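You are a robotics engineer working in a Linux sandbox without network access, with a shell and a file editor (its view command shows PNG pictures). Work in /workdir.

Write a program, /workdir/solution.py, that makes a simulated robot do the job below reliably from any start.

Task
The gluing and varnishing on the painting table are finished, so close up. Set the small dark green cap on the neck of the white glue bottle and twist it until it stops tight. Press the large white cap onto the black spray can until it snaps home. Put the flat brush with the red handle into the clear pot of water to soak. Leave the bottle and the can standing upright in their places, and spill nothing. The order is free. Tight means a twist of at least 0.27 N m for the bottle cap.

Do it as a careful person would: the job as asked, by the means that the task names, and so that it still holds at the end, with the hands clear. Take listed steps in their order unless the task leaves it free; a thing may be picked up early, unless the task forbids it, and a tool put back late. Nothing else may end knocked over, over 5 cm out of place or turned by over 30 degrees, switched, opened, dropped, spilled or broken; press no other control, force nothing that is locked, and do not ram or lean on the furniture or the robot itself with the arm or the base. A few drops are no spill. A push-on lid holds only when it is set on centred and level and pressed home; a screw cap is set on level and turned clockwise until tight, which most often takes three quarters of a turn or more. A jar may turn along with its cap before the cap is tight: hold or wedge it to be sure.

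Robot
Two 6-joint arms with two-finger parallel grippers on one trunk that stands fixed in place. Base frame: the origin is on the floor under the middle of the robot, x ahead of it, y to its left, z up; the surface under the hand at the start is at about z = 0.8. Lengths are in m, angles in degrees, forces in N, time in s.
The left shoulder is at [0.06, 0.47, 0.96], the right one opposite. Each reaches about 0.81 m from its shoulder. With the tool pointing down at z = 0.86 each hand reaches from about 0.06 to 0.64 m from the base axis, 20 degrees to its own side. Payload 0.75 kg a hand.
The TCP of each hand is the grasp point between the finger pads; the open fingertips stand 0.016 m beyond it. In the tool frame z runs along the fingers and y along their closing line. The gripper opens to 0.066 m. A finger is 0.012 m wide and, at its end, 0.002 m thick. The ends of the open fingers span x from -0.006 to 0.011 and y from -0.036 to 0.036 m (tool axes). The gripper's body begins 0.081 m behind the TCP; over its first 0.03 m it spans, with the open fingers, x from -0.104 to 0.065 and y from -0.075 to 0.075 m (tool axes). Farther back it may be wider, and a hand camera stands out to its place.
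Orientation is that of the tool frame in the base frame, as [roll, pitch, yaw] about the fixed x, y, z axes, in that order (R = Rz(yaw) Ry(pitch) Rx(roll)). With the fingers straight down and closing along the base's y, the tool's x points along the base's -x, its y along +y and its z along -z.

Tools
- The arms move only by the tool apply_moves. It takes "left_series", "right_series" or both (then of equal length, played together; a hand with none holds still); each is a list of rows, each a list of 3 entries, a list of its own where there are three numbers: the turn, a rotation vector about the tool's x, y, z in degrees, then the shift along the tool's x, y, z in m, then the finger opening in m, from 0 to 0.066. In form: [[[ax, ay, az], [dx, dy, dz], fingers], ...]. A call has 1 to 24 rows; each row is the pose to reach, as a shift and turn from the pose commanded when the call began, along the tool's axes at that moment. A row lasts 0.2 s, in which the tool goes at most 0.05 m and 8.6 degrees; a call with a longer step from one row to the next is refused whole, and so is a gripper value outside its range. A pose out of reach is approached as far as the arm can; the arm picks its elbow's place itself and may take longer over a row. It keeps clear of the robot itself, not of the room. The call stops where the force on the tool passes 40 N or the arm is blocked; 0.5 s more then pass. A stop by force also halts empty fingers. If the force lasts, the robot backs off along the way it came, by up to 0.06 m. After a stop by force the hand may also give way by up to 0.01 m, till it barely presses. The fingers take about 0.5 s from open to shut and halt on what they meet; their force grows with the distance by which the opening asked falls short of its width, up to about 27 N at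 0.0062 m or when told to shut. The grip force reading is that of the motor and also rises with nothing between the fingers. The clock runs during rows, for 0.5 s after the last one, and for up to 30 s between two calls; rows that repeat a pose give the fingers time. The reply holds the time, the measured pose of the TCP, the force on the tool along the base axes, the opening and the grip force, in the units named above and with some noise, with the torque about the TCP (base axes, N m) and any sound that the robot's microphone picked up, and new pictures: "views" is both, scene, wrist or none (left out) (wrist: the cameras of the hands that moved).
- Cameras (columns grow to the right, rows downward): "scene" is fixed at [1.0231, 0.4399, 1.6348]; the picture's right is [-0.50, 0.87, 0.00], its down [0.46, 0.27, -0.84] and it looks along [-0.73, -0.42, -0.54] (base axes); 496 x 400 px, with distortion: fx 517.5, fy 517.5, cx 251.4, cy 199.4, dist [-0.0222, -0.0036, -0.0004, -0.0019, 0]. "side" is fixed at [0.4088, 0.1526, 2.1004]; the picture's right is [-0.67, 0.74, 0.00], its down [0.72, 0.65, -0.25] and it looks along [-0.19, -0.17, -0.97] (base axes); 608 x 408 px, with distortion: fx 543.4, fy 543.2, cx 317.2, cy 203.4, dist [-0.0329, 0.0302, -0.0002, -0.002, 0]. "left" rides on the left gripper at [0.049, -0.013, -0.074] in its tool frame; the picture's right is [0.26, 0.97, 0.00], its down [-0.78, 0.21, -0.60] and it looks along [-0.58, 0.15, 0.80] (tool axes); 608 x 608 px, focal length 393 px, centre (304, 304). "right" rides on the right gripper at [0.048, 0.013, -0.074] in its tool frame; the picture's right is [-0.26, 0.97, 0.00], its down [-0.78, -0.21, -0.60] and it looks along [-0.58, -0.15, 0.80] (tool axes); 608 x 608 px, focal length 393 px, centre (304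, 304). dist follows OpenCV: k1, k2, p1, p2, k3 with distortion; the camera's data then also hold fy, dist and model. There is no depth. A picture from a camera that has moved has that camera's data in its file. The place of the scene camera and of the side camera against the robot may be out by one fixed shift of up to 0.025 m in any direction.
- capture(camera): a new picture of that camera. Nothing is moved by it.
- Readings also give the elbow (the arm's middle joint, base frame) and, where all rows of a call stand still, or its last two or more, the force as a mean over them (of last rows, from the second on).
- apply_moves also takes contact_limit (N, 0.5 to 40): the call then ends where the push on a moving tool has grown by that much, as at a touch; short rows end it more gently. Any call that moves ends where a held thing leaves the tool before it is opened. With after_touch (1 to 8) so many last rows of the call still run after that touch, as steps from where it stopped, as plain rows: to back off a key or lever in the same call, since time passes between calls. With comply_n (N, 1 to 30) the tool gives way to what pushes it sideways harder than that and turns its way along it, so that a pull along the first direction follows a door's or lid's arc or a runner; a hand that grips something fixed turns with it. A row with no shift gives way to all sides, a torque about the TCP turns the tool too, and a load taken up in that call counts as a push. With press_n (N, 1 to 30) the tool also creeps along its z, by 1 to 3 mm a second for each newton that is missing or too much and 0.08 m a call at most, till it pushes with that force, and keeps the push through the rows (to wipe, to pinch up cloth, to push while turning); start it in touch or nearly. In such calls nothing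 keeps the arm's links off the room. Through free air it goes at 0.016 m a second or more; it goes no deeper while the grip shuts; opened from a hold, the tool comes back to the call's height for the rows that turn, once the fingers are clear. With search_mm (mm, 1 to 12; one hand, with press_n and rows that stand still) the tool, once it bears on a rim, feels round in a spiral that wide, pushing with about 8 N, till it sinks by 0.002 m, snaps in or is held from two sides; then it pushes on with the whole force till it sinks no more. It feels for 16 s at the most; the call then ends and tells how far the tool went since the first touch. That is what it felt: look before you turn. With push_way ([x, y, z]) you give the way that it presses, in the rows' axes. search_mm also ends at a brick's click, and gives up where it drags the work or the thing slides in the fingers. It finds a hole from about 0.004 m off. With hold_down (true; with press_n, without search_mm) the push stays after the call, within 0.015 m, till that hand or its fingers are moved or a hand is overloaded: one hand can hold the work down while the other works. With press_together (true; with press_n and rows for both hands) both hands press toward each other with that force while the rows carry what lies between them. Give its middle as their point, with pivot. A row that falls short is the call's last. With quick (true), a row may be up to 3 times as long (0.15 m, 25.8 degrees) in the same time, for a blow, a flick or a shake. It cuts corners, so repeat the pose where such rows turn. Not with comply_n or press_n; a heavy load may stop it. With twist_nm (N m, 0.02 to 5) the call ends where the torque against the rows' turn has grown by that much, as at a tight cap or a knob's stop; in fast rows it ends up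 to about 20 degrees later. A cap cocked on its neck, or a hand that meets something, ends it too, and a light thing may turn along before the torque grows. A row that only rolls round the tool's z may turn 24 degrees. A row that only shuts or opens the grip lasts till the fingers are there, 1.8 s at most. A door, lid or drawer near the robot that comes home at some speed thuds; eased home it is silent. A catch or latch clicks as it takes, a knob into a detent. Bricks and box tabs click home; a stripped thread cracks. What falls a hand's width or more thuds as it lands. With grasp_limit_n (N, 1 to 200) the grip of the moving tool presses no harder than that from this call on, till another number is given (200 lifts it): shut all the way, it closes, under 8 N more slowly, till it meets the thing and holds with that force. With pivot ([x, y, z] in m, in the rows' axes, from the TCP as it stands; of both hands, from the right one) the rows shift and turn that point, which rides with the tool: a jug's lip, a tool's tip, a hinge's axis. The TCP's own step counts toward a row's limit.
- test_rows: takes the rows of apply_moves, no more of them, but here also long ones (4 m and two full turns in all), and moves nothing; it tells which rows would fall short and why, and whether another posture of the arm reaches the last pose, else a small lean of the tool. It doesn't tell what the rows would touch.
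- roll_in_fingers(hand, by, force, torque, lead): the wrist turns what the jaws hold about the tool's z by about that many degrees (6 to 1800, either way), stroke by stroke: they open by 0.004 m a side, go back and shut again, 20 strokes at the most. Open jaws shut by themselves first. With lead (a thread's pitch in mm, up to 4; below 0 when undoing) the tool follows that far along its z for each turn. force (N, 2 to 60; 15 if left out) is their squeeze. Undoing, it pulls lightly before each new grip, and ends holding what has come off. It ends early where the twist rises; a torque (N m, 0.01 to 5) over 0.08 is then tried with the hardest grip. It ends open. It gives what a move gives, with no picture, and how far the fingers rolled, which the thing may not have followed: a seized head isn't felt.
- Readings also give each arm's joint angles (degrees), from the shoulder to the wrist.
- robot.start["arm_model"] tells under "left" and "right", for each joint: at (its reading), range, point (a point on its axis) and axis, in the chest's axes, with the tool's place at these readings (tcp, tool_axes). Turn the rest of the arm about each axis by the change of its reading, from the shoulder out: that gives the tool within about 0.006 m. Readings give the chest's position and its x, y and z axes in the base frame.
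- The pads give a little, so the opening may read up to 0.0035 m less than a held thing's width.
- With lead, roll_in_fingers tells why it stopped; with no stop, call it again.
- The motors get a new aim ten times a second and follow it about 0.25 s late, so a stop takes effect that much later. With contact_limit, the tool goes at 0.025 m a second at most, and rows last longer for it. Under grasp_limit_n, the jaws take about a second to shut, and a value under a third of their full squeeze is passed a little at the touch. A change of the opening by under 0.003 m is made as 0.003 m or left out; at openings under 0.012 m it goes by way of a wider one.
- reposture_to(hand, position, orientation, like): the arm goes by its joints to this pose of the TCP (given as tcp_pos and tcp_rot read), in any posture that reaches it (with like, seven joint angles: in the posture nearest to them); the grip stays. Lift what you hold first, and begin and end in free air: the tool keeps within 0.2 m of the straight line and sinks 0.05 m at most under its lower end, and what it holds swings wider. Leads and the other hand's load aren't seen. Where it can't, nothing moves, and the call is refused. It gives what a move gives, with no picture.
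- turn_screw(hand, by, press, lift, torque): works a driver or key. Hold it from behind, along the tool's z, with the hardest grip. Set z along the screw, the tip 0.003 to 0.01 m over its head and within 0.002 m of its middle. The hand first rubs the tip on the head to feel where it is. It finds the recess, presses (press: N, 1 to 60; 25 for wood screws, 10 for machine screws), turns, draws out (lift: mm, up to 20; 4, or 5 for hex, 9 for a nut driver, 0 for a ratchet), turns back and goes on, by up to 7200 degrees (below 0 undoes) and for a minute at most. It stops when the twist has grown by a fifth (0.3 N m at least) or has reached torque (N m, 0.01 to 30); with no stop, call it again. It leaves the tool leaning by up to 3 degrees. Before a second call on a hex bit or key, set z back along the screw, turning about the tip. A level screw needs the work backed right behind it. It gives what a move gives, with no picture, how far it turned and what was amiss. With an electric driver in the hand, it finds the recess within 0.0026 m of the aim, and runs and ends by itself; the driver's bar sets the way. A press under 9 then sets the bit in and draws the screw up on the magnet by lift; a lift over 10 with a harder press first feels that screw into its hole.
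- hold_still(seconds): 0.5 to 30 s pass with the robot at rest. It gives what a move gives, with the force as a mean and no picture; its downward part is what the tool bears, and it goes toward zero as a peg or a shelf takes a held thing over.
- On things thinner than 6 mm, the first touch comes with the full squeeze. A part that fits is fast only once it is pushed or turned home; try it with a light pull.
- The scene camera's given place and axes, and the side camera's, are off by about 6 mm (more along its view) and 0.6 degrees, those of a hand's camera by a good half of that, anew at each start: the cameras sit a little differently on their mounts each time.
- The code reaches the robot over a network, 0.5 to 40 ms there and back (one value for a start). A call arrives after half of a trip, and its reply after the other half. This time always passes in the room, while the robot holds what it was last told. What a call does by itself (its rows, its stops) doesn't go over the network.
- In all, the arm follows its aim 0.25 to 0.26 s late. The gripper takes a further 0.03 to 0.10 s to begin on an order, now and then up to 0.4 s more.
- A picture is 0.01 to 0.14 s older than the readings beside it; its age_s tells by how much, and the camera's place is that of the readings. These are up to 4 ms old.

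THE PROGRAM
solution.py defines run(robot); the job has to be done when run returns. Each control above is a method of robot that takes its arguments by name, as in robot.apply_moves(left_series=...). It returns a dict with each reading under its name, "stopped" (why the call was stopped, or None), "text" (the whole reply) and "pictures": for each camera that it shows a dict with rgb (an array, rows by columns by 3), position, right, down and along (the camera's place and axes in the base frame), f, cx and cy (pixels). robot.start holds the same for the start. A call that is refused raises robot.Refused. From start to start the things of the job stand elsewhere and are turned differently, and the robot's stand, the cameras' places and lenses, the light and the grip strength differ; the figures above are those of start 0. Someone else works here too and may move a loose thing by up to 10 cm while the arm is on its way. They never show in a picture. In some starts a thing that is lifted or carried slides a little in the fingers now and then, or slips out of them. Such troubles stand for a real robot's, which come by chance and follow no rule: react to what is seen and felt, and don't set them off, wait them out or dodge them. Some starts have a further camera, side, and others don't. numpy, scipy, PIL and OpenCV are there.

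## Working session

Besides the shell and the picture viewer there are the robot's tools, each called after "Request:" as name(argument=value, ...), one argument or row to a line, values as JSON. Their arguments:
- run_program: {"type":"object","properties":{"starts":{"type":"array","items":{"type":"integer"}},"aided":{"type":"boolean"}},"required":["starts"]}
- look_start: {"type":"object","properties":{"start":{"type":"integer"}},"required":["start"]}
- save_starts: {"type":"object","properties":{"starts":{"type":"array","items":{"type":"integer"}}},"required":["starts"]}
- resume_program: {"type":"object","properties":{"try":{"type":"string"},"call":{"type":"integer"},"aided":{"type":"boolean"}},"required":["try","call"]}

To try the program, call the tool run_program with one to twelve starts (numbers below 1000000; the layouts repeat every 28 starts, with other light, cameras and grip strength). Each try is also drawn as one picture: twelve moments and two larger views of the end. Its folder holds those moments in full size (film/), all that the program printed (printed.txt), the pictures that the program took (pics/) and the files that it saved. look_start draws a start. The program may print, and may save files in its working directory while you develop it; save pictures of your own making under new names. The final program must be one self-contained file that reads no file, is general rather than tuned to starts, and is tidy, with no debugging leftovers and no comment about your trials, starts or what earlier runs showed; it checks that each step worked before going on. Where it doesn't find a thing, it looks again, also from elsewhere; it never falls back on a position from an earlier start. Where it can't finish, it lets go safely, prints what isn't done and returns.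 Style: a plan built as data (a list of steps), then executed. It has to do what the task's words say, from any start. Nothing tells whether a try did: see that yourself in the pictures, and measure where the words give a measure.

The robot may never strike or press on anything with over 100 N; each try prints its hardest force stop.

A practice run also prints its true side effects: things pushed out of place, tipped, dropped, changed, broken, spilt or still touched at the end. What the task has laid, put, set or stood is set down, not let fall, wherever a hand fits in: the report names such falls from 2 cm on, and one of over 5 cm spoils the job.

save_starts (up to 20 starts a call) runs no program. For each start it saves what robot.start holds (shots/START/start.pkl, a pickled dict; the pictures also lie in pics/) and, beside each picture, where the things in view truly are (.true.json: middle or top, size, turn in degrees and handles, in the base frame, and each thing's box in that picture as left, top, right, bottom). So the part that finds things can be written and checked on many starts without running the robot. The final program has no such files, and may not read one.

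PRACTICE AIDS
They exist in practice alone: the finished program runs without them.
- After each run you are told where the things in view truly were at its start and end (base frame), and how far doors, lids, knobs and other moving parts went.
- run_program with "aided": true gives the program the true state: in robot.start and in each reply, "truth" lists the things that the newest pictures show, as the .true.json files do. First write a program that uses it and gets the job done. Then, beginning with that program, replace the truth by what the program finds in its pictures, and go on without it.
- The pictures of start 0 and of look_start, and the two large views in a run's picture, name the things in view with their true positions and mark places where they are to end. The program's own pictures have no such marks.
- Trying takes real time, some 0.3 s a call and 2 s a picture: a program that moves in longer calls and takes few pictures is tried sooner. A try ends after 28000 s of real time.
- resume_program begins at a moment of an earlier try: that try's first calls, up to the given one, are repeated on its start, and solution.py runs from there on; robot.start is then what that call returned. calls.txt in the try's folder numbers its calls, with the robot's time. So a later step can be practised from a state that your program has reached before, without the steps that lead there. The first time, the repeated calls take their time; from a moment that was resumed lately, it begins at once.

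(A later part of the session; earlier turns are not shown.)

```bash
cd /workdir/dev && wc -l src/*.py && cat src/1_geometry.py src/2_arm.py
```

```text
  124 src/1_geometry.py
  333 src/2_arm.py
  117 src/3_vision.py
   87 src/4_calibration.py
  156 src/5_things.py
  283 src/6_scene.py
  313 src/7_job.py
   54 src/8_plan.py
 1467 total
"""Close up the painting table: cap the spray can and the glue bottle, and put the brush to soak.

The hand cameras survey the table, which also calibrates both arms. Each thing is then found by
fitting its outline to the pictures, and looked at again from close by before it is touched.
Lengths are in metres, angles in degrees, forces in newtons.
"""
from contextlib import suppress
from copy import copy
from dataclasses import dataclass, replace
from itertools import combinations, cycle

import cv2
import numpy as np
from scipy.spatial import cKDTree
from scipy.spatial.transform import Rotation

TABLE = 0.8
UP = np.array([0.0, 0.0, 1.0])


class Trouble(Exception):
    """A step did not work."""


# ---------------------------------------------------------------- geometry

def unit(v):
    return v / np.maximum(np.linalg.norm(v, axis=-1, keepdims=True), 1e-12)


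def turn(axis, degrees):
    """Rotation matrices about the x, y or z axis."""
    angle = np.radians(degrees)
    k = 'xyz'.index(axis)
    i, j = (k + 1) % 3, (k + 2) % 3
    R = np.zeros(np.shape(angle) + (3, 3))
    R[..., k, k] = 1
    R[..., i, i] = R[..., j, j] = np.cos(angle)
    R[..., j, i], R[..., i, j] = np.sin(angle), -np.sin(angle)
    return R


def from_rotvec(v):
    return Rotation.from_rotvec(v, degrees=True).as_matrix()


def to_rotvec(R):
    return Rotation.from_matrix(R).as_rotvec(degrees=True)


def swing(a, b):
    """The least rotation that takes direction a to direction b."""
    return Rotation.align_vectors([b], [a])[0].as_matrix()


def angle_between(a, b):
    return np.degrees(np.arccos(np.clip(unit(a) @ unit(b), -1, 1)))


def bearing(v):
    return np.degrees(np.arctan2(v[1], v[0]))


def pointing(heading, tilt=0.0, roll=0.0):
    """Tool axes: fingers down, leant by tilt toward heading, then rolled about themselves."""
    return turn('z', heading) @ turn('y', 180 - tilt) @ turn('z', roll)


class Pose:
    """A place p with axes R; both may have a leading batch axis."""

    def __init__(self, p=(0, 0, 0), R=np.eye(3)):
        self.p, self.R = np.array(p, float), np.array(R, float)

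    @property
    def axis(self):
        return self.R[..., 2]

    def __call__(self, points):
        """Take an array of points from this frame into its parent."""
        return np.asarray(points) @ self.R.swapaxes(-1, -2) + self.p[..., None, :]

    def __matmul__(self, other):
        return Pose(self.p + self.R @ other.p, self.R @ other.R)

    def inverse(self):
        return Pose(-self.R.T @ self.p, self.R.T)

    def shifted(self, shift):
        return Pose(self.p + shift, self.R)

    def nudged(self, six):
        """Shift and turn along the pose's own axes."""
        return self @ Pose(six[:3], from_rotvec(six[3:]))

    def offset_to(self, other):
        """The shift and turn, along the pose's own axes, that lead to another pose."""
        step = self.inverse() @ other
        return np.r_[step.p, to_rotvec(step.R)]


def jacobian(function, x, step=1e-3):
    value = function(x)
    return value, np.stack([(function(x + d) - value) / step for d in np.eye(len(x)) * step], -1)


def robust_step(x, residual, slope, scale, noise):
    """One Gauss-Newton step that ignores residuals far over scale; x has a unit normal prior."""
    weight = 1 / (1 + (residual / scale) ** 2) ** 2 / noise ** 2
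    normal = slope.T @ (slope * weight[:, None]) + np.eye(len(x))
    return x - np.linalg.solve(normal, slope.T @ (weight * residual) + x)


def block(near, far, spacing=0.009):
    """Points on a solid between two rectangles, each given as (x0, x1, y0, y1, z)."""
    near, far = np.array(near), np.array(far)
    span = np.maximum(near[[1, 3]] - near[[0, 2]], far[[1, 3]] - far[[0, 2]])
    counts = np.ceil(np.abs(np.r_[span, far[4] - near[4]]) / spacing).astype(int) + 1
    grid = np.stack(np.meshgrid(*[np.linspace(0, 1, n) for n in counts]), -1).reshape(-1, 3)
    u, v, w = grid[((grid == 0) | (grid == 1)).any(1)].T
    x0, x1, y0, y1, z = (near + w[:, None] * (far - near)).T
    return np.c_[x0 + u * (x1 - x0), y0 + v * (y1 - y0), z]


# ---------------------------------------------------------------- the arms

UPPER_ARM, ELBOW_OFFSET, FOREARM, HAND_LENGTH = 0.3, 0.06, 0.3, 0.1997
LINK_RADIUS = 0.035
JOINT_LOW = np.array([-170, -98, 8, -165, -98, -165])
JOINT_HIGH = np.array([170, 65, 172, 165, 120, 165])
FRICTION_BAND = np.array([0.04, 0.85, 0.2, 0.08, 0.2, 0.06])  # how far a joint trails its command
WRIST_TO_TOOL = turn('y', 90)
FULLY_OPEN = 0.066
PLATFORM_EDGE, PLATFORM_TOP = 0.195, 0.825
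LEAST_ROOM, AMPLE_ROOM, SAFE_ROOM = 0.007, 0.025, 0.05

# The hand in its tool frame: finger rail, motor, the two cameras and the wrist.
HAND_BODY = np.vstack([block((*face, z0), (*face, z1), 0.012) for face, z0, z1 in [
    ((-0.017, 0.021, -0.076, 0.076), -0.097, -0.073),
    ((-0.040, 0.018, -0.020, 0.020), -0.135, -0.097),
    ((-0.115, -0.060, -0.023, 0.023), -0.140, -0.095),
    ((0.042, 0.063, -0.027, 0.027), -0.093, -0.070),
    ((-0.022, 0.022, -0.022, 0.022), -0.200, -0.135)]])
# One finger, with its pad in the plane y = 0.
FINGER_BASE = (-0.021, 0.021, 0.0, 0.032)
FINGER = np.vstack([block((*FINGER_BASE, -0.05), (-0.003, 0.007, 0.0, 0.002, 0.016)),
                    block((*FINGER_BASE, -0.073), (*FINGER_BASE, -0.05), 0.012)])
FINGER_OUTLINE = np.array([[13.7, 15.45, -15.2], [7.4, 2.1, 16.0], [7.4, 0.07, 16.0],
                           [-2.3, -0.04, 15.85], [-17.15, 4.05, -25.2]]) / 1000
PAD_MIDDLE, PAD_END, PAD_TIP = np.array([[0.0025, 0.0, z] for z in (0.0, 0.009, 0.0115)])


def both_fingers(points, opening):
    """Points of one finger, placed on both sides of the jaws."""
    one = points + [0, opening / 2, 0]
    return [one, one * [1, -1, 1]]


class Arm:
    """One arm. Its joint angles q are the true ones: the readings plus the calibrated offsets."""

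    def __init__(self, robot, name):
        self.robot, self.name = robot, name
        self.side = 1 if name == 'left' else -1
        self.shoulder = np.array([0.06, 0.47 * self.side, 0.96])
        self.offsets = np.zeros(6)
        self.opening = FULLY_OPEN
        self.report = ''
        self.held = self.hold = None  # the thing in the jaws and its pose in the tool frame
        self.read(robot.start)
        self.command = self.reading
        self.slack = np.zeros(6)  # where each command stands within its joint's friction band
        self.camera_as_read = self.frames(self.reading)[0].inverse() @ camera_pose(
            robot.start['pictures'][name])
        self.camera = self.camera_as_read

    # Kinematics

    def frames(self, q):
        """The tool's pose, the elbow and the wrist centre at these joint angles."""
        q = np.moveaxis(np.asarray(q, float), -1, 0)
        waist = turn('z', -self.side * q[0])
        elbow = self.shoulder + waist @ turn('y', q[1]) @ [ELBOW_OFFSET, 0, UPPER_ARM]
        forearm = waist @ turn('y', q[1] + q[2] - 90)
        wrist = elbow + FOREARM * forearm[..., 0]
        R = (forearm @ turn('x', -self.side * q[3]) @ turn('y', q[4])
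             @ turn('x', -self.side * q[5]) @ WRIST_TO_TOOL)
        return Pose(wrist + HAND_LENGTH * R[..., 2], R), elbow, wrist

    def solve(self, pose, near=None):
        """Joint angles for a pose, with the wrist bent the way that is nearer to near, or None."""
        near = [0, 0, 0, 0, 90, 0] if near is None else near
        x, y, z = pose.p - HAND_LENGTH * pose.axis - self.shoulder
        upper, kink = np.hypot(UPPER_ARM, ELBOW_OFFSET), np.arctan2(ELBOW_OFFSET, UPPER_ARM)
        cosine = (x * x + y * y + z * z - upper ** 2 - FOREARM ** 2) / (2 * upper * FOREARM)
        if abs(cosine) > 0.97:
            return None
        bend = np.arccos(cosine)
        lean = np.arctan2(np.hypot(x, y), z) - np.arctan2(
            FOREARM * np.sin(bend), upper + FOREARM * cosine)
        waist, shoulder, elbow = np.degrees([np.arctan2(y, x), lean - kink, bend + kink])
        M = (turn('z', waist) @ turn('y', shoulder + elbow - 90)).T @ pose.R @ WRIST_TO_TOOL.T
        choices = [np.r_[waist, shoulder, elbow, np.degrees([
            np.arctan2(s * M[1, 0], -s * M[2, 0]), s * np.arccos(np.clip(M[0, 0], -1, 1)),
            np.arctan2(s * M[0, 1], s * M[0, 2])])] for s in (1, -1)]
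        choices = np.array(choices) * [-self.side, 1, 1, -self.side, 1, -self.side]
        q = min(choices, key=lambda q: np.abs(q - near)[3:5].sum())
        return q if np.all(q >= JOINT_LOW) and np.all(q <= JOINT_HIGH) else None

    def sharpen(self, q, pose):
        """Refine coarse joint readings with the finer reading of the tool's pose."""
        weight = np.array([2e4, 2e4, 2e4, 30, 30, 30])
        error, slope = jacobian(lambda a: weight * pose.offset_to(self.frames(a)[0]), q)
        return q - np.linalg.solve(slope.T @ slope + 30 * np.eye(6), slope.T @ error)

    def line(self, start, goal, spacing=0.01):
        """Joint angles along a straight move from posture start to pose goal, or None."""
        origin = self.frames(start)[0]
        six = origin.offset_to(goal)
        count = int(max(np.linalg.norm(six[:3]) / spacing, np.linalg.norm(six[3:]) / 3)) + 1
        path = [start]
        for k in range(1, count + 1):
            q = self.solve(origin.nudged(six * k / count), path[-1])
            if q is None or np.abs(q - path[-1]).max() > 25:
                return None
            path.append(q)

    def at_ease(self, q):
        """Whether postures keep away from the joints' limits and from a straight wrist or elbow."""
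        return bool(np.all((q > JOINT_LOW + [6, 6, 22, 6, 6, 6]) & (q < JOINT_HIGH - 6))
                    and np.all(np.abs(q[..., 4]) > 12))

    def link_points(self, q):
        """Points along the middle of the upper arm and the forearm."""
        _, elbow, wrist = self.frames(q)
        share = np.linspace(0, 1, 12)[:, None]
        elbow, wrist = elbow[..., None, :], wrist[..., None, :]
        return np.concatenate([elbow + share * (end - elbow) for end in (self.shoulder, wrist)], -2)

    # Readings

    def read(self, reply):
        def get(key):
            return np.array(reply[f'{self.name}_{key}'], float)
        R = Rotation.from_euler('xyz', get('tcp_rot'), degrees=True).as_matrix()
        self.reading = self.sharpen(np.delete(get('joint angles'), 2), Pose(get('tcp_pos'), R))
        self.width = float(get('gripper_width'))
        self.force, self.moment = get('wrist_force'), get('moment')

    @property
    def q(self):
        return self.reading + self.offsets

    @property
    def pose(self):
        return self.frames(self.q)[0]

    @property
    def load(self):
        """Points of the held thing in the tool frame."""
        return self.hold(self.held.shape.points) if self.held else np.zeros((0, 3))

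    def is_empty(self):
        return self.width < 0.005

    # Motion

    def play(self, commands, **options):
        """Send up to 24 joint commands as rows; tell why the call stopped, if it did."""
        base = self.frames(self.command)[0]
        steps = [base.offset_to(self.frames(command)[0]) for command in commands]
        rows = [[six[3:].tolist(), six[:3].tolist(), self.opening] for six in steps]
        lag_before = self.command - self.reading
        reply = self.robot.apply_moves(**{f'{self.name}_series': rows}, **options)
        self.read(reply)
        self.report = reply['text']
        followed = not reply['stopped'] and 'press_n' not in options
        lag = np.clip(commands[-1] - self.reading, -3, 3) if followed else lag_before
        self.command = self.reading + lag
        self.slack = np.clip(self.slack + lag - lag_before, -FRICTION_BAND, FRICTION_BAND)
        return reply['stopped']

    def follow(self, path, pace=1.0, **options):
        """Move along a path of postures, easing in and out and leading each joint's friction."""
        path = np.vstack([self.q, path[1:]])
        tool = self.frames(path)[0]
        turned = np.linalg.norm(to_rotvec(tool.R[:-1].swapaxes(1, 2) @ tool.R[1:]), axis=1)
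        moved = np.linalg.norm(np.diff(tool.p, axis=0), axis=1)
        swung = np.abs(np.diff(path, axis=0)).max(1)
        rows = np.max([moved / 0.018, turned / 4.2, swung / 5], axis=0) / pace
        rows = np.r_[0, np.cumsum(rows + 1e-9)]
        phase = np.linspace(0, 1, int(rows[-1]) + 2)
        marks = rows[-1] * (phase - 0.6 * np.sin(2 * np.pi * phase) / (2 * np.pi))
        postures = np.stack([np.interp(marks, rows, joint) for joint in path.T], 1)
        commands, slack = [], self.slack
        for previous, q in zip(postures, postures[1:]):
            slack = np.clip(slack + 8 * (q - previous), -FRICTION_BAND, FRICTION_BAND)
            commands.append(self.command + q - self.q + slack - self.slack)
        for first in range(0, len(commands), 24):
            stopped = self.play(commands[first:first + 24], **options)
            if stopped:
                return stopped
        return None

    def slide(self, goal, pace=1.0, **options):
        """Move straight to a pose; tell why the move stopped, if it did."""
        path = self.line(self.q, goal)
        if path is None:
            raise Trouble(f'the {self.name} arm cannot make the move')
        return self.follow(path, pace, **options)

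    def reach(self, goal, pace=1.0, tolerance=0.002):
        """Move straight to a pose through free air and settle there.

        The big joints stick too much for fine moves, so the wrist takes out the last sideways
        error, with a little roll to and fro that works it loose.
        """
        for attempt in range(3):
            if attempt and np.linalg.norm(goal.p - self.pose.p) < 0.002:
                break
            if self.slide(goal, pace):
                raise Trouble(f'the {self.name} hand met something')
        for _ in range(4):
            pose, _, wrist = self.frames(self.q)
            if np.linalg.norm(np.cross(goal.p - pose.p, pose.axis)) < tolerance:
                break
            R = swing(pose.axis, unit(goal.p - wrist)) @ pose.R
            q = self.solve(Pose(wrist + HAND_LENGTH * R[:, 2], R), self.q)
            if q is not None:
                self.follow([self.q, q + [0, 0, 0, 0, 0, 3.5], q])

    def lower_to_touch(self):
        """Go down until the hand or its load bears on something."""
        for _ in range(8):
            height = self.pose.p[2]
            self.press(2, 24)
            if height - self.pose.p[2] < 0.01:
                return

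    def jaws(self, opening, **options):
        self.opening = opening
        self.play([self.command] * 3, **options)

    def roll(self, degrees):
        """Turn the tool clockwise about its fingers."""
        for part in np.array_split(np.full(16, degrees / 16), 2):
            self.play(self.command - np.outer(np.cumsum(part), [0, 0, 0, 0, 0, self.side]))

    def press(self, force, rows=8, step=0.0, **options):
        """Push straight down, turning the tool clockwise by step in each row."""
        down = -self.frames(self.command)[0].R[2]
        commands = self.command - np.outer(np.arange(1, rows + 1), [0, 0, 0, 0, 0, self.side * step])
        return self.play(commands, press_n=force, push_way=down.tolist(), **options)


@dataclass
class Move:
    """Poses to pass through, the posture at the first of them, and the room on the way."""
    poses: list
    posture: np.ndarray
    room: float
    score: float = 0.0


class Obstacles:
    """What an arm has to keep clear of: points on things and on the other arm, and the furniture."""

    def __init__(self, arm, clouds, other, opening, load):
        self.arm, self.ends = arm, np.vstack([*both_fingers(FINGER, opening), load])
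        other_hand = other.pose(np.vstack([HAND_BODY, *both_fingers(FINGER, other.width)]))
        self.solids = cKDTree(np.vstack([other_hand, *clouds]), balanced_tree=False)
        self.links = cKDTree(other.link_points(other.q))

    def gaps(self, points, radius=0.0):
        """How far balls round these points are from the nearest obstacle, up to the safe margin."""
        solids, links = (tree.query(points, distance_upper_bound=SAFE_ROOM + girth)[0] - girth
                         for tree, girth in ((self.solids, radius), (self.links, radius + LINK_RADIUS)))
        return np.minimum(solids, links).clip(None, SAFE_ROOM)

    @staticmethod
    def headroom(points):
        """Each point's distance from the table top and from the robot's platform."""
        beyond = np.maximum(points[..., [0, 2]] - [PLATFORM_EDGE, PLATFORM_TOP], 0)
        return np.minimum(points[..., 2] - TABLE, np.linalg.norm(beyond, axis=-1))

    def clearance(self, path, dip=0.0, stride=1):
        """The room that arm, hand and load have at each posture of a path.

        The fingers and the load may come closer to the table by dip.
        """
        tool, links = self.arm.frames(path)[0], self.arm.link_points(path)
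        body, ends = tool(HAND_BODY[::stride]), tool(self.ends[::stride])
        return np.min([room.min(1) for room in (
            self.gaps(body), self.gaps(ends), self.gaps(links, LINK_RADIUS), self.headroom(body),
            self.headroom(ends) + dip, self.headroom(links) - LINK_RADIUS)], axis=0)

    def rate(self, poses, near, needed):
        """The straight move through poses, if the arm can make it with the needed room."""
        arm = self.arm
        last = arm.solve(poses[-1], near)
        if last is None or not arm.at_ease(last) or self.clearance([last], 0.03, 5) <= needed:
            return None
        path = [arm.solve(poses[0], near)]
        for pose in poses[1:]:
            leg = None if path[-1] is None else arm.line(path[-1], pose, 0.025)
            path.extend([None] if leg is None else leg[1:])
        if path[-1] is None or not arm.at_ease(np.array(path)):
            return None
        for stride in (7, 1):
            room = self.clearance(path, 0.03, stride).min()
            if room <= needed:
                return None
        return Move(poses, path[0], room)

    def choose(self, options, near=None, least=LEAST_ROOM):
        """Of (cost, poses) pairs, take a cheap one with ample room."""
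        best = None
        for cost, poses in sorted(options, key=lambda option: option[0]):
            needed = max(least, best.score + cost) if best else least
            if needed >= AMPLE_ROOM:
                break
            move = self.rate(poses, near, needed)
            if move:
                best = replace(move, score=min(move.room, AMPLE_ROOM) - cost)
        if best is None:
            raise Trouble(f'the {self.arm.name} hand has no room to work')
        return best

    def route(self, goal):
        """A path of postures from the present one to goal that keeps well clear between its ends."""
        def raised(q, rise, inward):
            """The posture with the arm lifted at the shoulder and folded a little."""
            return np.clip(q + [0, -rise - inward, inward, 0, rise, 0], JOINT_LOW, JOINT_HIGH)

        ends = np.array([self.arm.q, goal])
        at_ends = self.clearance(ends) - 0.003
        detours = [[]] + [[raised(q, rise, inward) for q in postures]
                          for rise in (8, 16, 28, 40) for inward in (0, 20)
                          for postures in ([ends.mean(0)], ends)]
        for wanted in (0.035, 0.02, 0.01):
            for detour in detours:
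                stops = [ends[0], *detour, goal]
                path = np.vstack([np.linspace(a, b, int(np.abs(b - a).max() / 3) + 2)
                                  for a, b in zip(stops, stops[1:])])
                away = np.abs(path[:, None] - ends).max(2)
                needed = np.minimum(wanted, (at_ends + 0.02 * wanted * away).min(1))
                if all(np.all(self.clearance(path[::k], stride=k) >= needed[::k]) for k in (4, 1)):
                    return path
        raise Trouble(f'the {self.arm.name} arm has no clear way')


def camera_pose(picture):
    axes = np.array([picture['right'], picture['down'], picture['along']], float).T
    return Pose(picture['position'], Rotation.from_matrix(axes).as_matrix())
```

```bash
cd /workdir/dev && cat src/3_vision.py src/4_calibration.py src/5_things.py
```

```text
# ---------------------------------------------------------------- pictures

class View:
    """A picture from a hand camera, placed by the arm's calibration."""

    def __init__(self, arm, picture):
        self.arm, self.opening = arm, arm.width
        self.rgb = picture['rgb']
        self.image = cv2.GaussianBlur(self.rgb.astype(np.float32), (0, 0), 0.8)
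        self.focal, self.centre = picture['f'], np.array([picture['cx'], picture['cy']]) - 0.5
        tool = camera_pose(picture) @ arm.camera_as_read.inverse()
        self.reading = arm.sharpen(arm.reading, tool)
        self.free = np.ones(self.rgb.shape[:2], np.uint8)  # pixels that the hand does not cover

    @property
    def tool(self):
        return self.arm.frames(self.reading + self.arm.offsets)[0]

    @property
    def pose(self):
        return self.tool @ self.arm.camera

    def project(self, points, frame=Pose()):
        """Pixels of points that are given in a frame."""
        local = (self.pose.inverse() @ frame)(points)
        return local[..., :2] / np.maximum(local[..., 2:], 0.01) * self.focal + self.centre

    def rays(self, pixels):
        """Unit directions through pixels, in the camera's axes."""
        return unit(np.c_[(pixels - self.centre) / self.focal, np.ones(len(pixels))])

    def cover(self, points, frame):
        """Rule out the part of the picture that a convex body hides."""
        points = points[(self.pose.inverse() @ frame)(points)[:, 2] > 0.005]
        if len(points):
            hull = cv2.convexHull(self.project(points, frame).clip(-5000, 5000).astype(np.int32))
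            cv2.fillConvexPoly(self.free, hull, 0)
            cv2.polylines(self.free, [hull], True, 0, 8)

    def cover_fingers(self, opening=None):
        self.free = np.ones_like(self.free)
        for finger in both_fingers(FINGER[FINGER[:, 2] > -0.06], opening or self.opening):
            self.cover(finger, self.tool)

    def look_up(self, image, pixels):
        """An image's values at pixels; 0 beyond its border."""
        column, row = np.moveaxis(np.rint(pixels).astype(int), -1, 0)
        inside = (column > 2) & (row > 2) & (column < image.shape[1] - 3) & (row < image.shape[0] - 3)
        return image[row * inside, column * inside] * inside

    def edges(self, pixels, normals, reach):
        """Distance along each normal to the best edge within reach, and that edge's contrast.

        Only edges that run square to the normal count.
        """
        steps = np.arange(-reach - 2, reach + 3)
        lines = pixels[:, None] + normals[:, None] * steps[:, None]
        sideways = normals[:, None, ::-1] * [1, -1]
        profiles = np.array([cv2.remap(self.image, (lines + k * sideways).astype(np.float32), None,
                                       cv2.INTER_LINEAR, borderMode=cv2.BORDER_REPLICATE)
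                             for k in (-1.5, 0, 1.5)])
        slope = np.linalg.norm((profiles[:, :, 2:] - profiles[:, :, :-2]).mean(0), axis=2)
        skew = np.linalg.norm(profiles[2] - profiles[0], axis=2)[:, 2:-2] / 1.5
        before, here, after = slope[:, :-2], slope[:, 1:-1], slope[:, 2:]
        peaks = ((here >= before) & (here >= after) & (skew < 0.45 * here)) * here
        peaks = peaks * self.look_up(self.free, lines[:, 2:-2])
        best = np.argmax(np.sqrt(peaks) * np.exp(-0.5 * (steps[2:-2] / reach) ** 2), axis=1)
        a, b, c, contrast = (v[np.arange(len(best)), best] for v in (before, here, after, peaks))
        return best - reach + (c - a) / np.maximum(4 * b - 2 * a - 2 * c, 1e-6), contrast


def fit_outline(outline, place, freedoms, views, reaches):
    """Move a model until its outline lies on the edges in the views.

    outline(eye) gives points and tangents in the model's frame; place(x) gives the model's pose
    for x, in standard deviations. Returns the pose and the share of the outline that has an edge.
    """
    x = np.zeros(freedoms)
    pose, support = place(x), 0.0
    for reach in reaches:
        nearby = [place(x + d) for d in np.eye(freedoms) * 1e-3]
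        gaps, slopes, count = [], [], 0
        for view in views:
            points, tangents = outline((pose.inverse() @ view.pose).p)
            pixels = view.project(points, pose)
            seen = view.look_up(view.free, pixels) > 0
            if seen.sum() < 8:
                continue
            points, pixels = points[seen], pixels[seen]
            along = unit(view.project(points + 1e-4 * tangents[seen], pose) - pixels)
            normals = along[:, ::-1] * [1, -1]
            gap, contrast = view.edges(pixels, normals, reach)
            slope = np.stack([((view.project(points, other) - pixels) * normals).sum(1) / 1e-3
                              for other in nearby], 1)
            gaps.append(gap[contrast > 4])
            slopes.append(slope[contrast > 4])
            count += len(gap)
        if not count:
            return pose, 0.0
        gaps, slopes, start = np.concatenate(gaps), np.vstack(slopes), x
        for scale in (1.0, 0.6, 0.4):
            x = robust_step(x, slopes @ (x - start) - gaps, slopes, scale * reach, 1 + reach / 3)
        pose, support = place(x), np.sum(np.abs(gaps) < 1.2) / count
    return pose, support


def polyline(corners, spacing):
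    """Points and tangents along a chain of corners."""
    pieces = []
    for a, b in zip(corners, corners[1:]):
        count = int(np.linalg.norm(b - a) / spacing) + 1
        share = (np.arange(count)[:, None] + 0.5) / count
        pieces.append(np.c_[a + share * (b - a), np.tile(unit(b - a), (count, 1))])
    pieces = np.vstack(pieces)
    return pieces[:, :3], pieces[:, 3:]


# ---------------------------------------------------------------- calibration

def calibrate_camera(arm, views):
    """Find the camera's place on the hand from the open fingers, which stay sharp in a mean picture."""
    mean = copy(views[0])
    mean.image, mean.free = np.mean([v.image for v in views], 0), np.ones_like(mean.free)
    sides = [polyline(corners, 0.0012) for corners in both_fingers(FINGER_OUTLINE, FULLY_OPEN)]
    outline = [np.vstack(parts) for parts in zip(*sides)]
    spread = np.array([0.004, 0.004, 0.004, 0.5, 0.5, 0.5])
    camera, tool = mean.pose, mean.tool

    def fit(guess):
        def place(x):
            return camera @ camera.nudged((guess + x) * spread).inverse() @ tool
        return fit_outline(lambda eye: outline, place, 6, [mean], (20, 12, 8, 5, 3))

    fingers, support = best_fit(fit(sign * d) for d in np.eye(6)[:3] for sign in (1, -1))
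    if support < 0.7:
        raise Trouble(f'the {arm.name} camera does not show its fingers')
    arm.camera = fingers.inverse() @ camera


def features(view):
    """Rays, descriptors and 'lies on wood' flags of a view's feature points."""
    grey = cv2.cvtColor(view.rgb, cv2.COLOR_RGB2GRAY)
    sift = cv2.SIFT_create(1500, contrastThreshold=0.012, enable_precise_upscale=True)
    keys, descriptors = sift.detectAndCompute(grey, view.free)
    if len(keys) < 2:
        return np.zeros((2, 3)), np.zeros((2, 128)), np.zeros(2, bool)
    pixels = np.array([key.pt for key in keys])
    red, _, blue = cv2.blur(view.image, (11, 11))[tuple(pixels[:, ::-1].astype(int).T)].T
    return (view.rays(pixels), np.sqrt(descriptors / descriptors.sum(1, keepdims=True)),
            (red > 1.15 * blue) & (red > 70))


def match(a, b):
    """Index pairs of descriptors that are clearly each other's best match."""
    likeness = a @ b.T
    best = likeness.argmax(1)
    second, first = np.partition(likeness, -2, axis=1)[:, -2:].T
    good = (1 - first < 0.56 * (1 - second)) & (likeness.argmax(0)[best] == np.arange(len(a)))
    return np.nonzero(good)[0], best[good]


def calibrate_joints(arms, views):
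    """Find the joint offsets at which all views agree with each other and with the table's plane.

    Each camera may also lean a little about the fingertips, which the fingers alone cannot tell.
    """
    found = [features(view) for view in views]
    rows = []
    for i, j in combinations(range(len(views)), 2):
        if np.linalg.norm(views[i].pose.p - views[j].pose.p) > 0.03:
            (rays_a, a, wood_a), (rays_b, b, wood_b) = found[i], found[j]
            m, n = match(a, b)
            if len(m) >= 10:
                pairs = np.c_[np.full((len(m), 2), (i, j)), rays_a[m], rays_b[n], wood_a[m] & wood_b[n]]
                rows.append(pairs[::len(m) // 120 + 1])
    if len(rows) < len(views):
        raise Trouble('the pictures have too little in common')
    rows = np.vstack(rows)
    (first, second), wood = rows[:, :2].T.astype(int), rows[:, 8] > 0
    spread = np.array([0.7, 0.7, 0.7, 2.5, 2.5, 2.5, 0.3, 0.3])
    cameras = [arm.camera for arm in arms]

    def errors(x):
        """Pixel distances from the epipolar lines, and along them for points on the table."""
        for arm, camera, angles in zip(arms, cameras, x.reshape(2, 8) * spread):
            arm.offsets, arm.camera = angles[:6], Pose(R=from_rotvec([*angles[6:], 0])) @ camera
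        poses = [view.pose for view in views]
        p, R = np.array([c.p for c in poses]), np.array([c.R for c in poses])
        a = np.einsum('nij,nj->ni', R[first], rows[:, 2:5])
        b = np.einsum('nij,nj->ni', R[second], rows[:, 5:8])
        baseline = unit(p[second] - p[first])
        normal_a, normal_b = np.cross(baseline, a), np.cross(baseline, b)
        across = (normal_a * b).sum(1) / np.sqrt((normal_a ** 2 + normal_b ** 2).sum(1))
        hits = p[first] + a * ((TABLE - p[first, 2]) / np.minimum(a[:, 2], -0.05))[:, None]
        along = (np.cross(unit(hits - p[second]), b) * unit(normal_b)).sum(1)
        return np.r_[across, 0.7 * along[wood]] * views[0].focal

    x = np.zeros(16)
    for scale in (32, 24, 16, 12, 8, 6, 4, 3, 2, 1.4, 1, 0.7, 0.5, 0.5, 0.5):
        x = robust_step(x, *jacobian(errors, x), scale, max(scale, 1.5))
    if np.mean(np.abs(errors(x)[:len(rows)]) < 1) < 0.4:
        raise Trouble('the pictures do not agree with each other')


# ---------------------------------------------------------------- the things

class Round:
    """A round thing about its z axis. Profile and rings are (radius, height) pairs in mm."""

    yaws = [0]

    def __init__(self, profile, rings, clear=False):
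        self.profile, self.rings, self.clear = np.array(profile) / 1000, rings, clear
        self.marks = [self.circle(r, z, min(0.003, r / 8)) for r, z in np.array(rings) / 1000]
        self.radius, self.height = self.profile.max(0)
        section = np.vstack([[0, 0], self.profile, [0, self.height]])
        line = polyline(np.insert(section, 1, 0, axis=1), 0.006)[0]
        self.points = np.vstack([self.circle(r, z, 0.006)[0]
                                 for r, z in np.vstack([line[:, ::2], self.profile])])

    @staticmethod
    def circle(radius, height, spacing):
        angle = np.linspace(0, 2 * np.pi, int(2 * np.pi * radius / spacing) + 4, endpoint=False)
        c, s = np.cos(angle), np.sin(angle)
        return np.c_[radius * c, radius * s, height + 0 * c], np.c_[-s, c, 0 * c]

    def radius_at(self, height):
        return np.interp(height, self.profile[:, 1], self.profile[:, 0], left=0, right=0)

    def with_cap(self, cap, height):
        """This shape under a cap that has its lower edge at a height."""
        def stack(own, added):
            return [(r, z) for r, z in own if z < edge - 1] + [(r, z + edge) for r, z in added]

        edge, waist = 1000 * height, (1000 * self.radius_at(height - 0.002), -0.5)
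        return Round(stack(1000 * self.profile, [waist, *1000 * cap.profile]),
                     stack(self.rings, cap.rings))

    def width_at(self, tool):
        """How wide the thing is between the fingers of a tool that is placed in its frame."""
        return 2 * self.radius_at(tool([[0, 0, 0], [0, 0, 0.015]])[:, 2]).max()

    def outline(self, eye):
        """Points and tangents of the rings and of the silhouette, as far as the eye sees them."""
        parts = list(self.marks)
        wall, way = polyline(np.insert(self.profile, 1, 0, axis=1), 0.003)
        graze = (wall[:, 0] + way[:, 0] / way[:, 2] * (eye[2] - wall[:, 2])) / np.hypot(*eye[:2])
        keep = np.abs(graze) < 0.9
        for side in (1, -1):
            R = turn('z', bearing(eye) + side * np.degrees(np.arccos(graze[keep])))
            parts.append([np.einsum('nij,nj->ni', R, v[keep]) for v in (wall, way)])
        points, tangents = (np.vstack(v) for v in zip(*parts))
        if self.clear:
            return points, tangents
        sight = points[:, None] + unit(eye - points)[:, None] * np.geomspace(0.002, 0.2, 20)[:, None]
        hidden = np.hypot(sight[..., 0], sight[..., 1]) < self.radius_at(sight[..., 2]) - 0.0004
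        return points[~hidden.any(1)], tangents[~hidden.any(1)]


class Brush:
    """The flat brush: x runs from the handle's end to the bristles, and it lies on z = 0."""

    yaws = range(0, 360, 4)
    clear, height = False, 0.01
    SIDE = np.array([(-97, 1), (-90, 4), (-80, 6.3), (-65, 8), (-50, 8.3), (-35, 7.3), (-20, 5.3),
                     (-12, 5.2), (0, 7), (10, 10.3), (18, 12), (28, 12.3), (95, 12.5)]) / 1000
    INLAY = np.array([(-66.5, 0), (-64, 2.8), (-56, 4.3), (-38, 4.3), (-29, 2.8), (-26, 0)]) / 1000
    FERRULE = np.array([[(x, -11), (x, 11)] for x in (28.5, 59.5)]) / 1000
    TIP = np.array([0.096, 0, 0.005])

    def __init__(self):
        def mark(chains, height):
            lines = [polyline(np.insert(chain, 2, height, axis=1), 0.003) for chain in chains]
            return [np.vstack(parts) for parts in zip(*lines)]
        self.marks = [mark([self.SIDE, self.SIDE * [1, -1]], 0.005),
                      mark([self.INLAY, self.INLAY * [1, -1], *self.FERRULE], 0.009)]
        self.points = np.vstack([self.marks[0][0][::2] + [0, 0, z] for z in (-0.004, 0.004)])

    def width_at(self, tool):
        return 2 * np.interp(tool([PAD_TIP])[0, 0], *self.SIDE.T)

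    def outline(self, eye):
        return [np.vstack(parts) for parts in zip(*self.marks)]


SHAPES = {
    'bottle': Round([(27, 0), (27.2, 95), (12, 138), (12, 157)],
                    [(27, 0), (27.4, 77.6), (27.4, 87.6), (10.7, 157)]),
    'bottle cap': Round([(15, 0), (15, 17), (13.8, 18)], [(15, 0), (13.8, 18)]),
    'can': Round([(32.5, 0), (32.5, 188), (29, 190), (20, 205), (13.4, 209), (13.4, 213), (6.5, 214),
                  (5.9, 228.8)], [(32, 0), (32.5, 188.2), (13.4, 213), (5.9, 228.8)]),
    'can cap': Round([(33, 0), (31.9, 51.5), (30.5, 54)], [(33.1, 0), (31.4, 52.9)]),
    'pot': Round([(46.5, 0), (46.5, 97), (43, 106), (42.5, 119)],
                 [(46, 0), (46.2, 40), (42.5, 119)], clear=True),
    'brush': Brush(),
}


# ---------------------------------------------------------------- finding the things

CELL = 0.002
GRID = np.stack(np.meshgrid(np.arange(0.15, 0.68, CELL), np.arange(-0.52, 0.52, CELL)), -1)


def shared_edges(views, height):
    """The edge directions, as doubled angles, that the views agree on in a level plane."""
    total, count = 0, 0.5
    for view in views:
        pixels = view.project(np.insert(GRID, 2, TABLE + height, axis=2)).astype(np.float32)
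        flat = np.sqrt(cv2.remap(view.image, pixels, None, cv2.INTER_LINEAR))
        slope = cv2.Sobel(flat, -1, 1, 0) + 1j * cv2.Sobel(flat, -1, 0, 1)
        seen = cv2.erode(view.look_up(view.free, pixels), np.ones((3, 3)))
        total = total + seen * (slope ** 2).sum(2) / ((np.abs(slope) ** 2).sum(2) + 10)
        count = count + seen
    return np.complex64(total / count)


def table_edge(views):
    """The x at which the bright table top begins."""
    strip = np.insert(GRID[np.abs(GRID[:, 0, 1]) < 0.3, :100], 2, TABLE, axis=2)
    shades = []
    for view in views:
        pixels = view.project(strip)
        seen = view.look_up(view.free, pixels)
        shades.append(np.where(seen, view.look_up(view.image[..., 0], pixels), np.nan))
    profile = np.nanpercentile(shades, 35, axis=(0, 1))
    rise = profile[4:] - profile[:-4]
    return strip[0, np.nonzero(rise > 0.6 * np.nanmax(rise))[0][-1] + 1, 0]


def candidates(shape, views, count=6):
    """The likeliest poses for a shape that stands on the table."""
    fields = [shared_edges(views, points[0, 2]) for points, _ in shape.marks]
    scores = np.zeros((len(shape.yaws), *GRID.shape[:2]), np.float32)
    half = int(np.abs(shape.points[:, :2]).max() / CELL) + 2
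    for score, yaw in zip(scores, shape.yaws):
        for field, mark in zip(fields, shape.marks):
            points, tangents = (v @ turn('z', yaw).T for v in mark)
            template = np.zeros((2 * half + 1, 2 * half + 1), np.complex64)
            column, row = np.rint(points[:, :2] / CELL).astype(int).T + half
            np.add.at(template, (row, column), -(tangents @ [1, 1j, 0]) ** 2)
            for part in (np.real, np.imag):
                score += cv2.filter2D(part(field), -1, part(template), borderType=cv2.BORDER_CONSTANT)
    best = scores.max(0)
    rows, columns = np.nonzero(best == cv2.dilate(best, np.ones((7, 7))))
    order = np.argsort(-best[rows, columns])[:count]
    return [Pose([*GRID[r, c], TABLE], turn('z', shape.yaws[scores[:, r, c].argmax()]))
            for r, c in zip(rows[order], columns[order])]


def fit_shape(shape, frame, spread, views, offset=Pose()):
    """Fit a shape that lies at an offset from a frame, which may be off by spread in its own axes."""
    return fit_outline(shape.outline, lambda x: frame.nudged(x * spread) @ offset, 6, views,
                       (16, 10, 6, 4, 3, 2))


def best_fit(fits):
    return max(fits, key=lambda fit: fit[1])
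```

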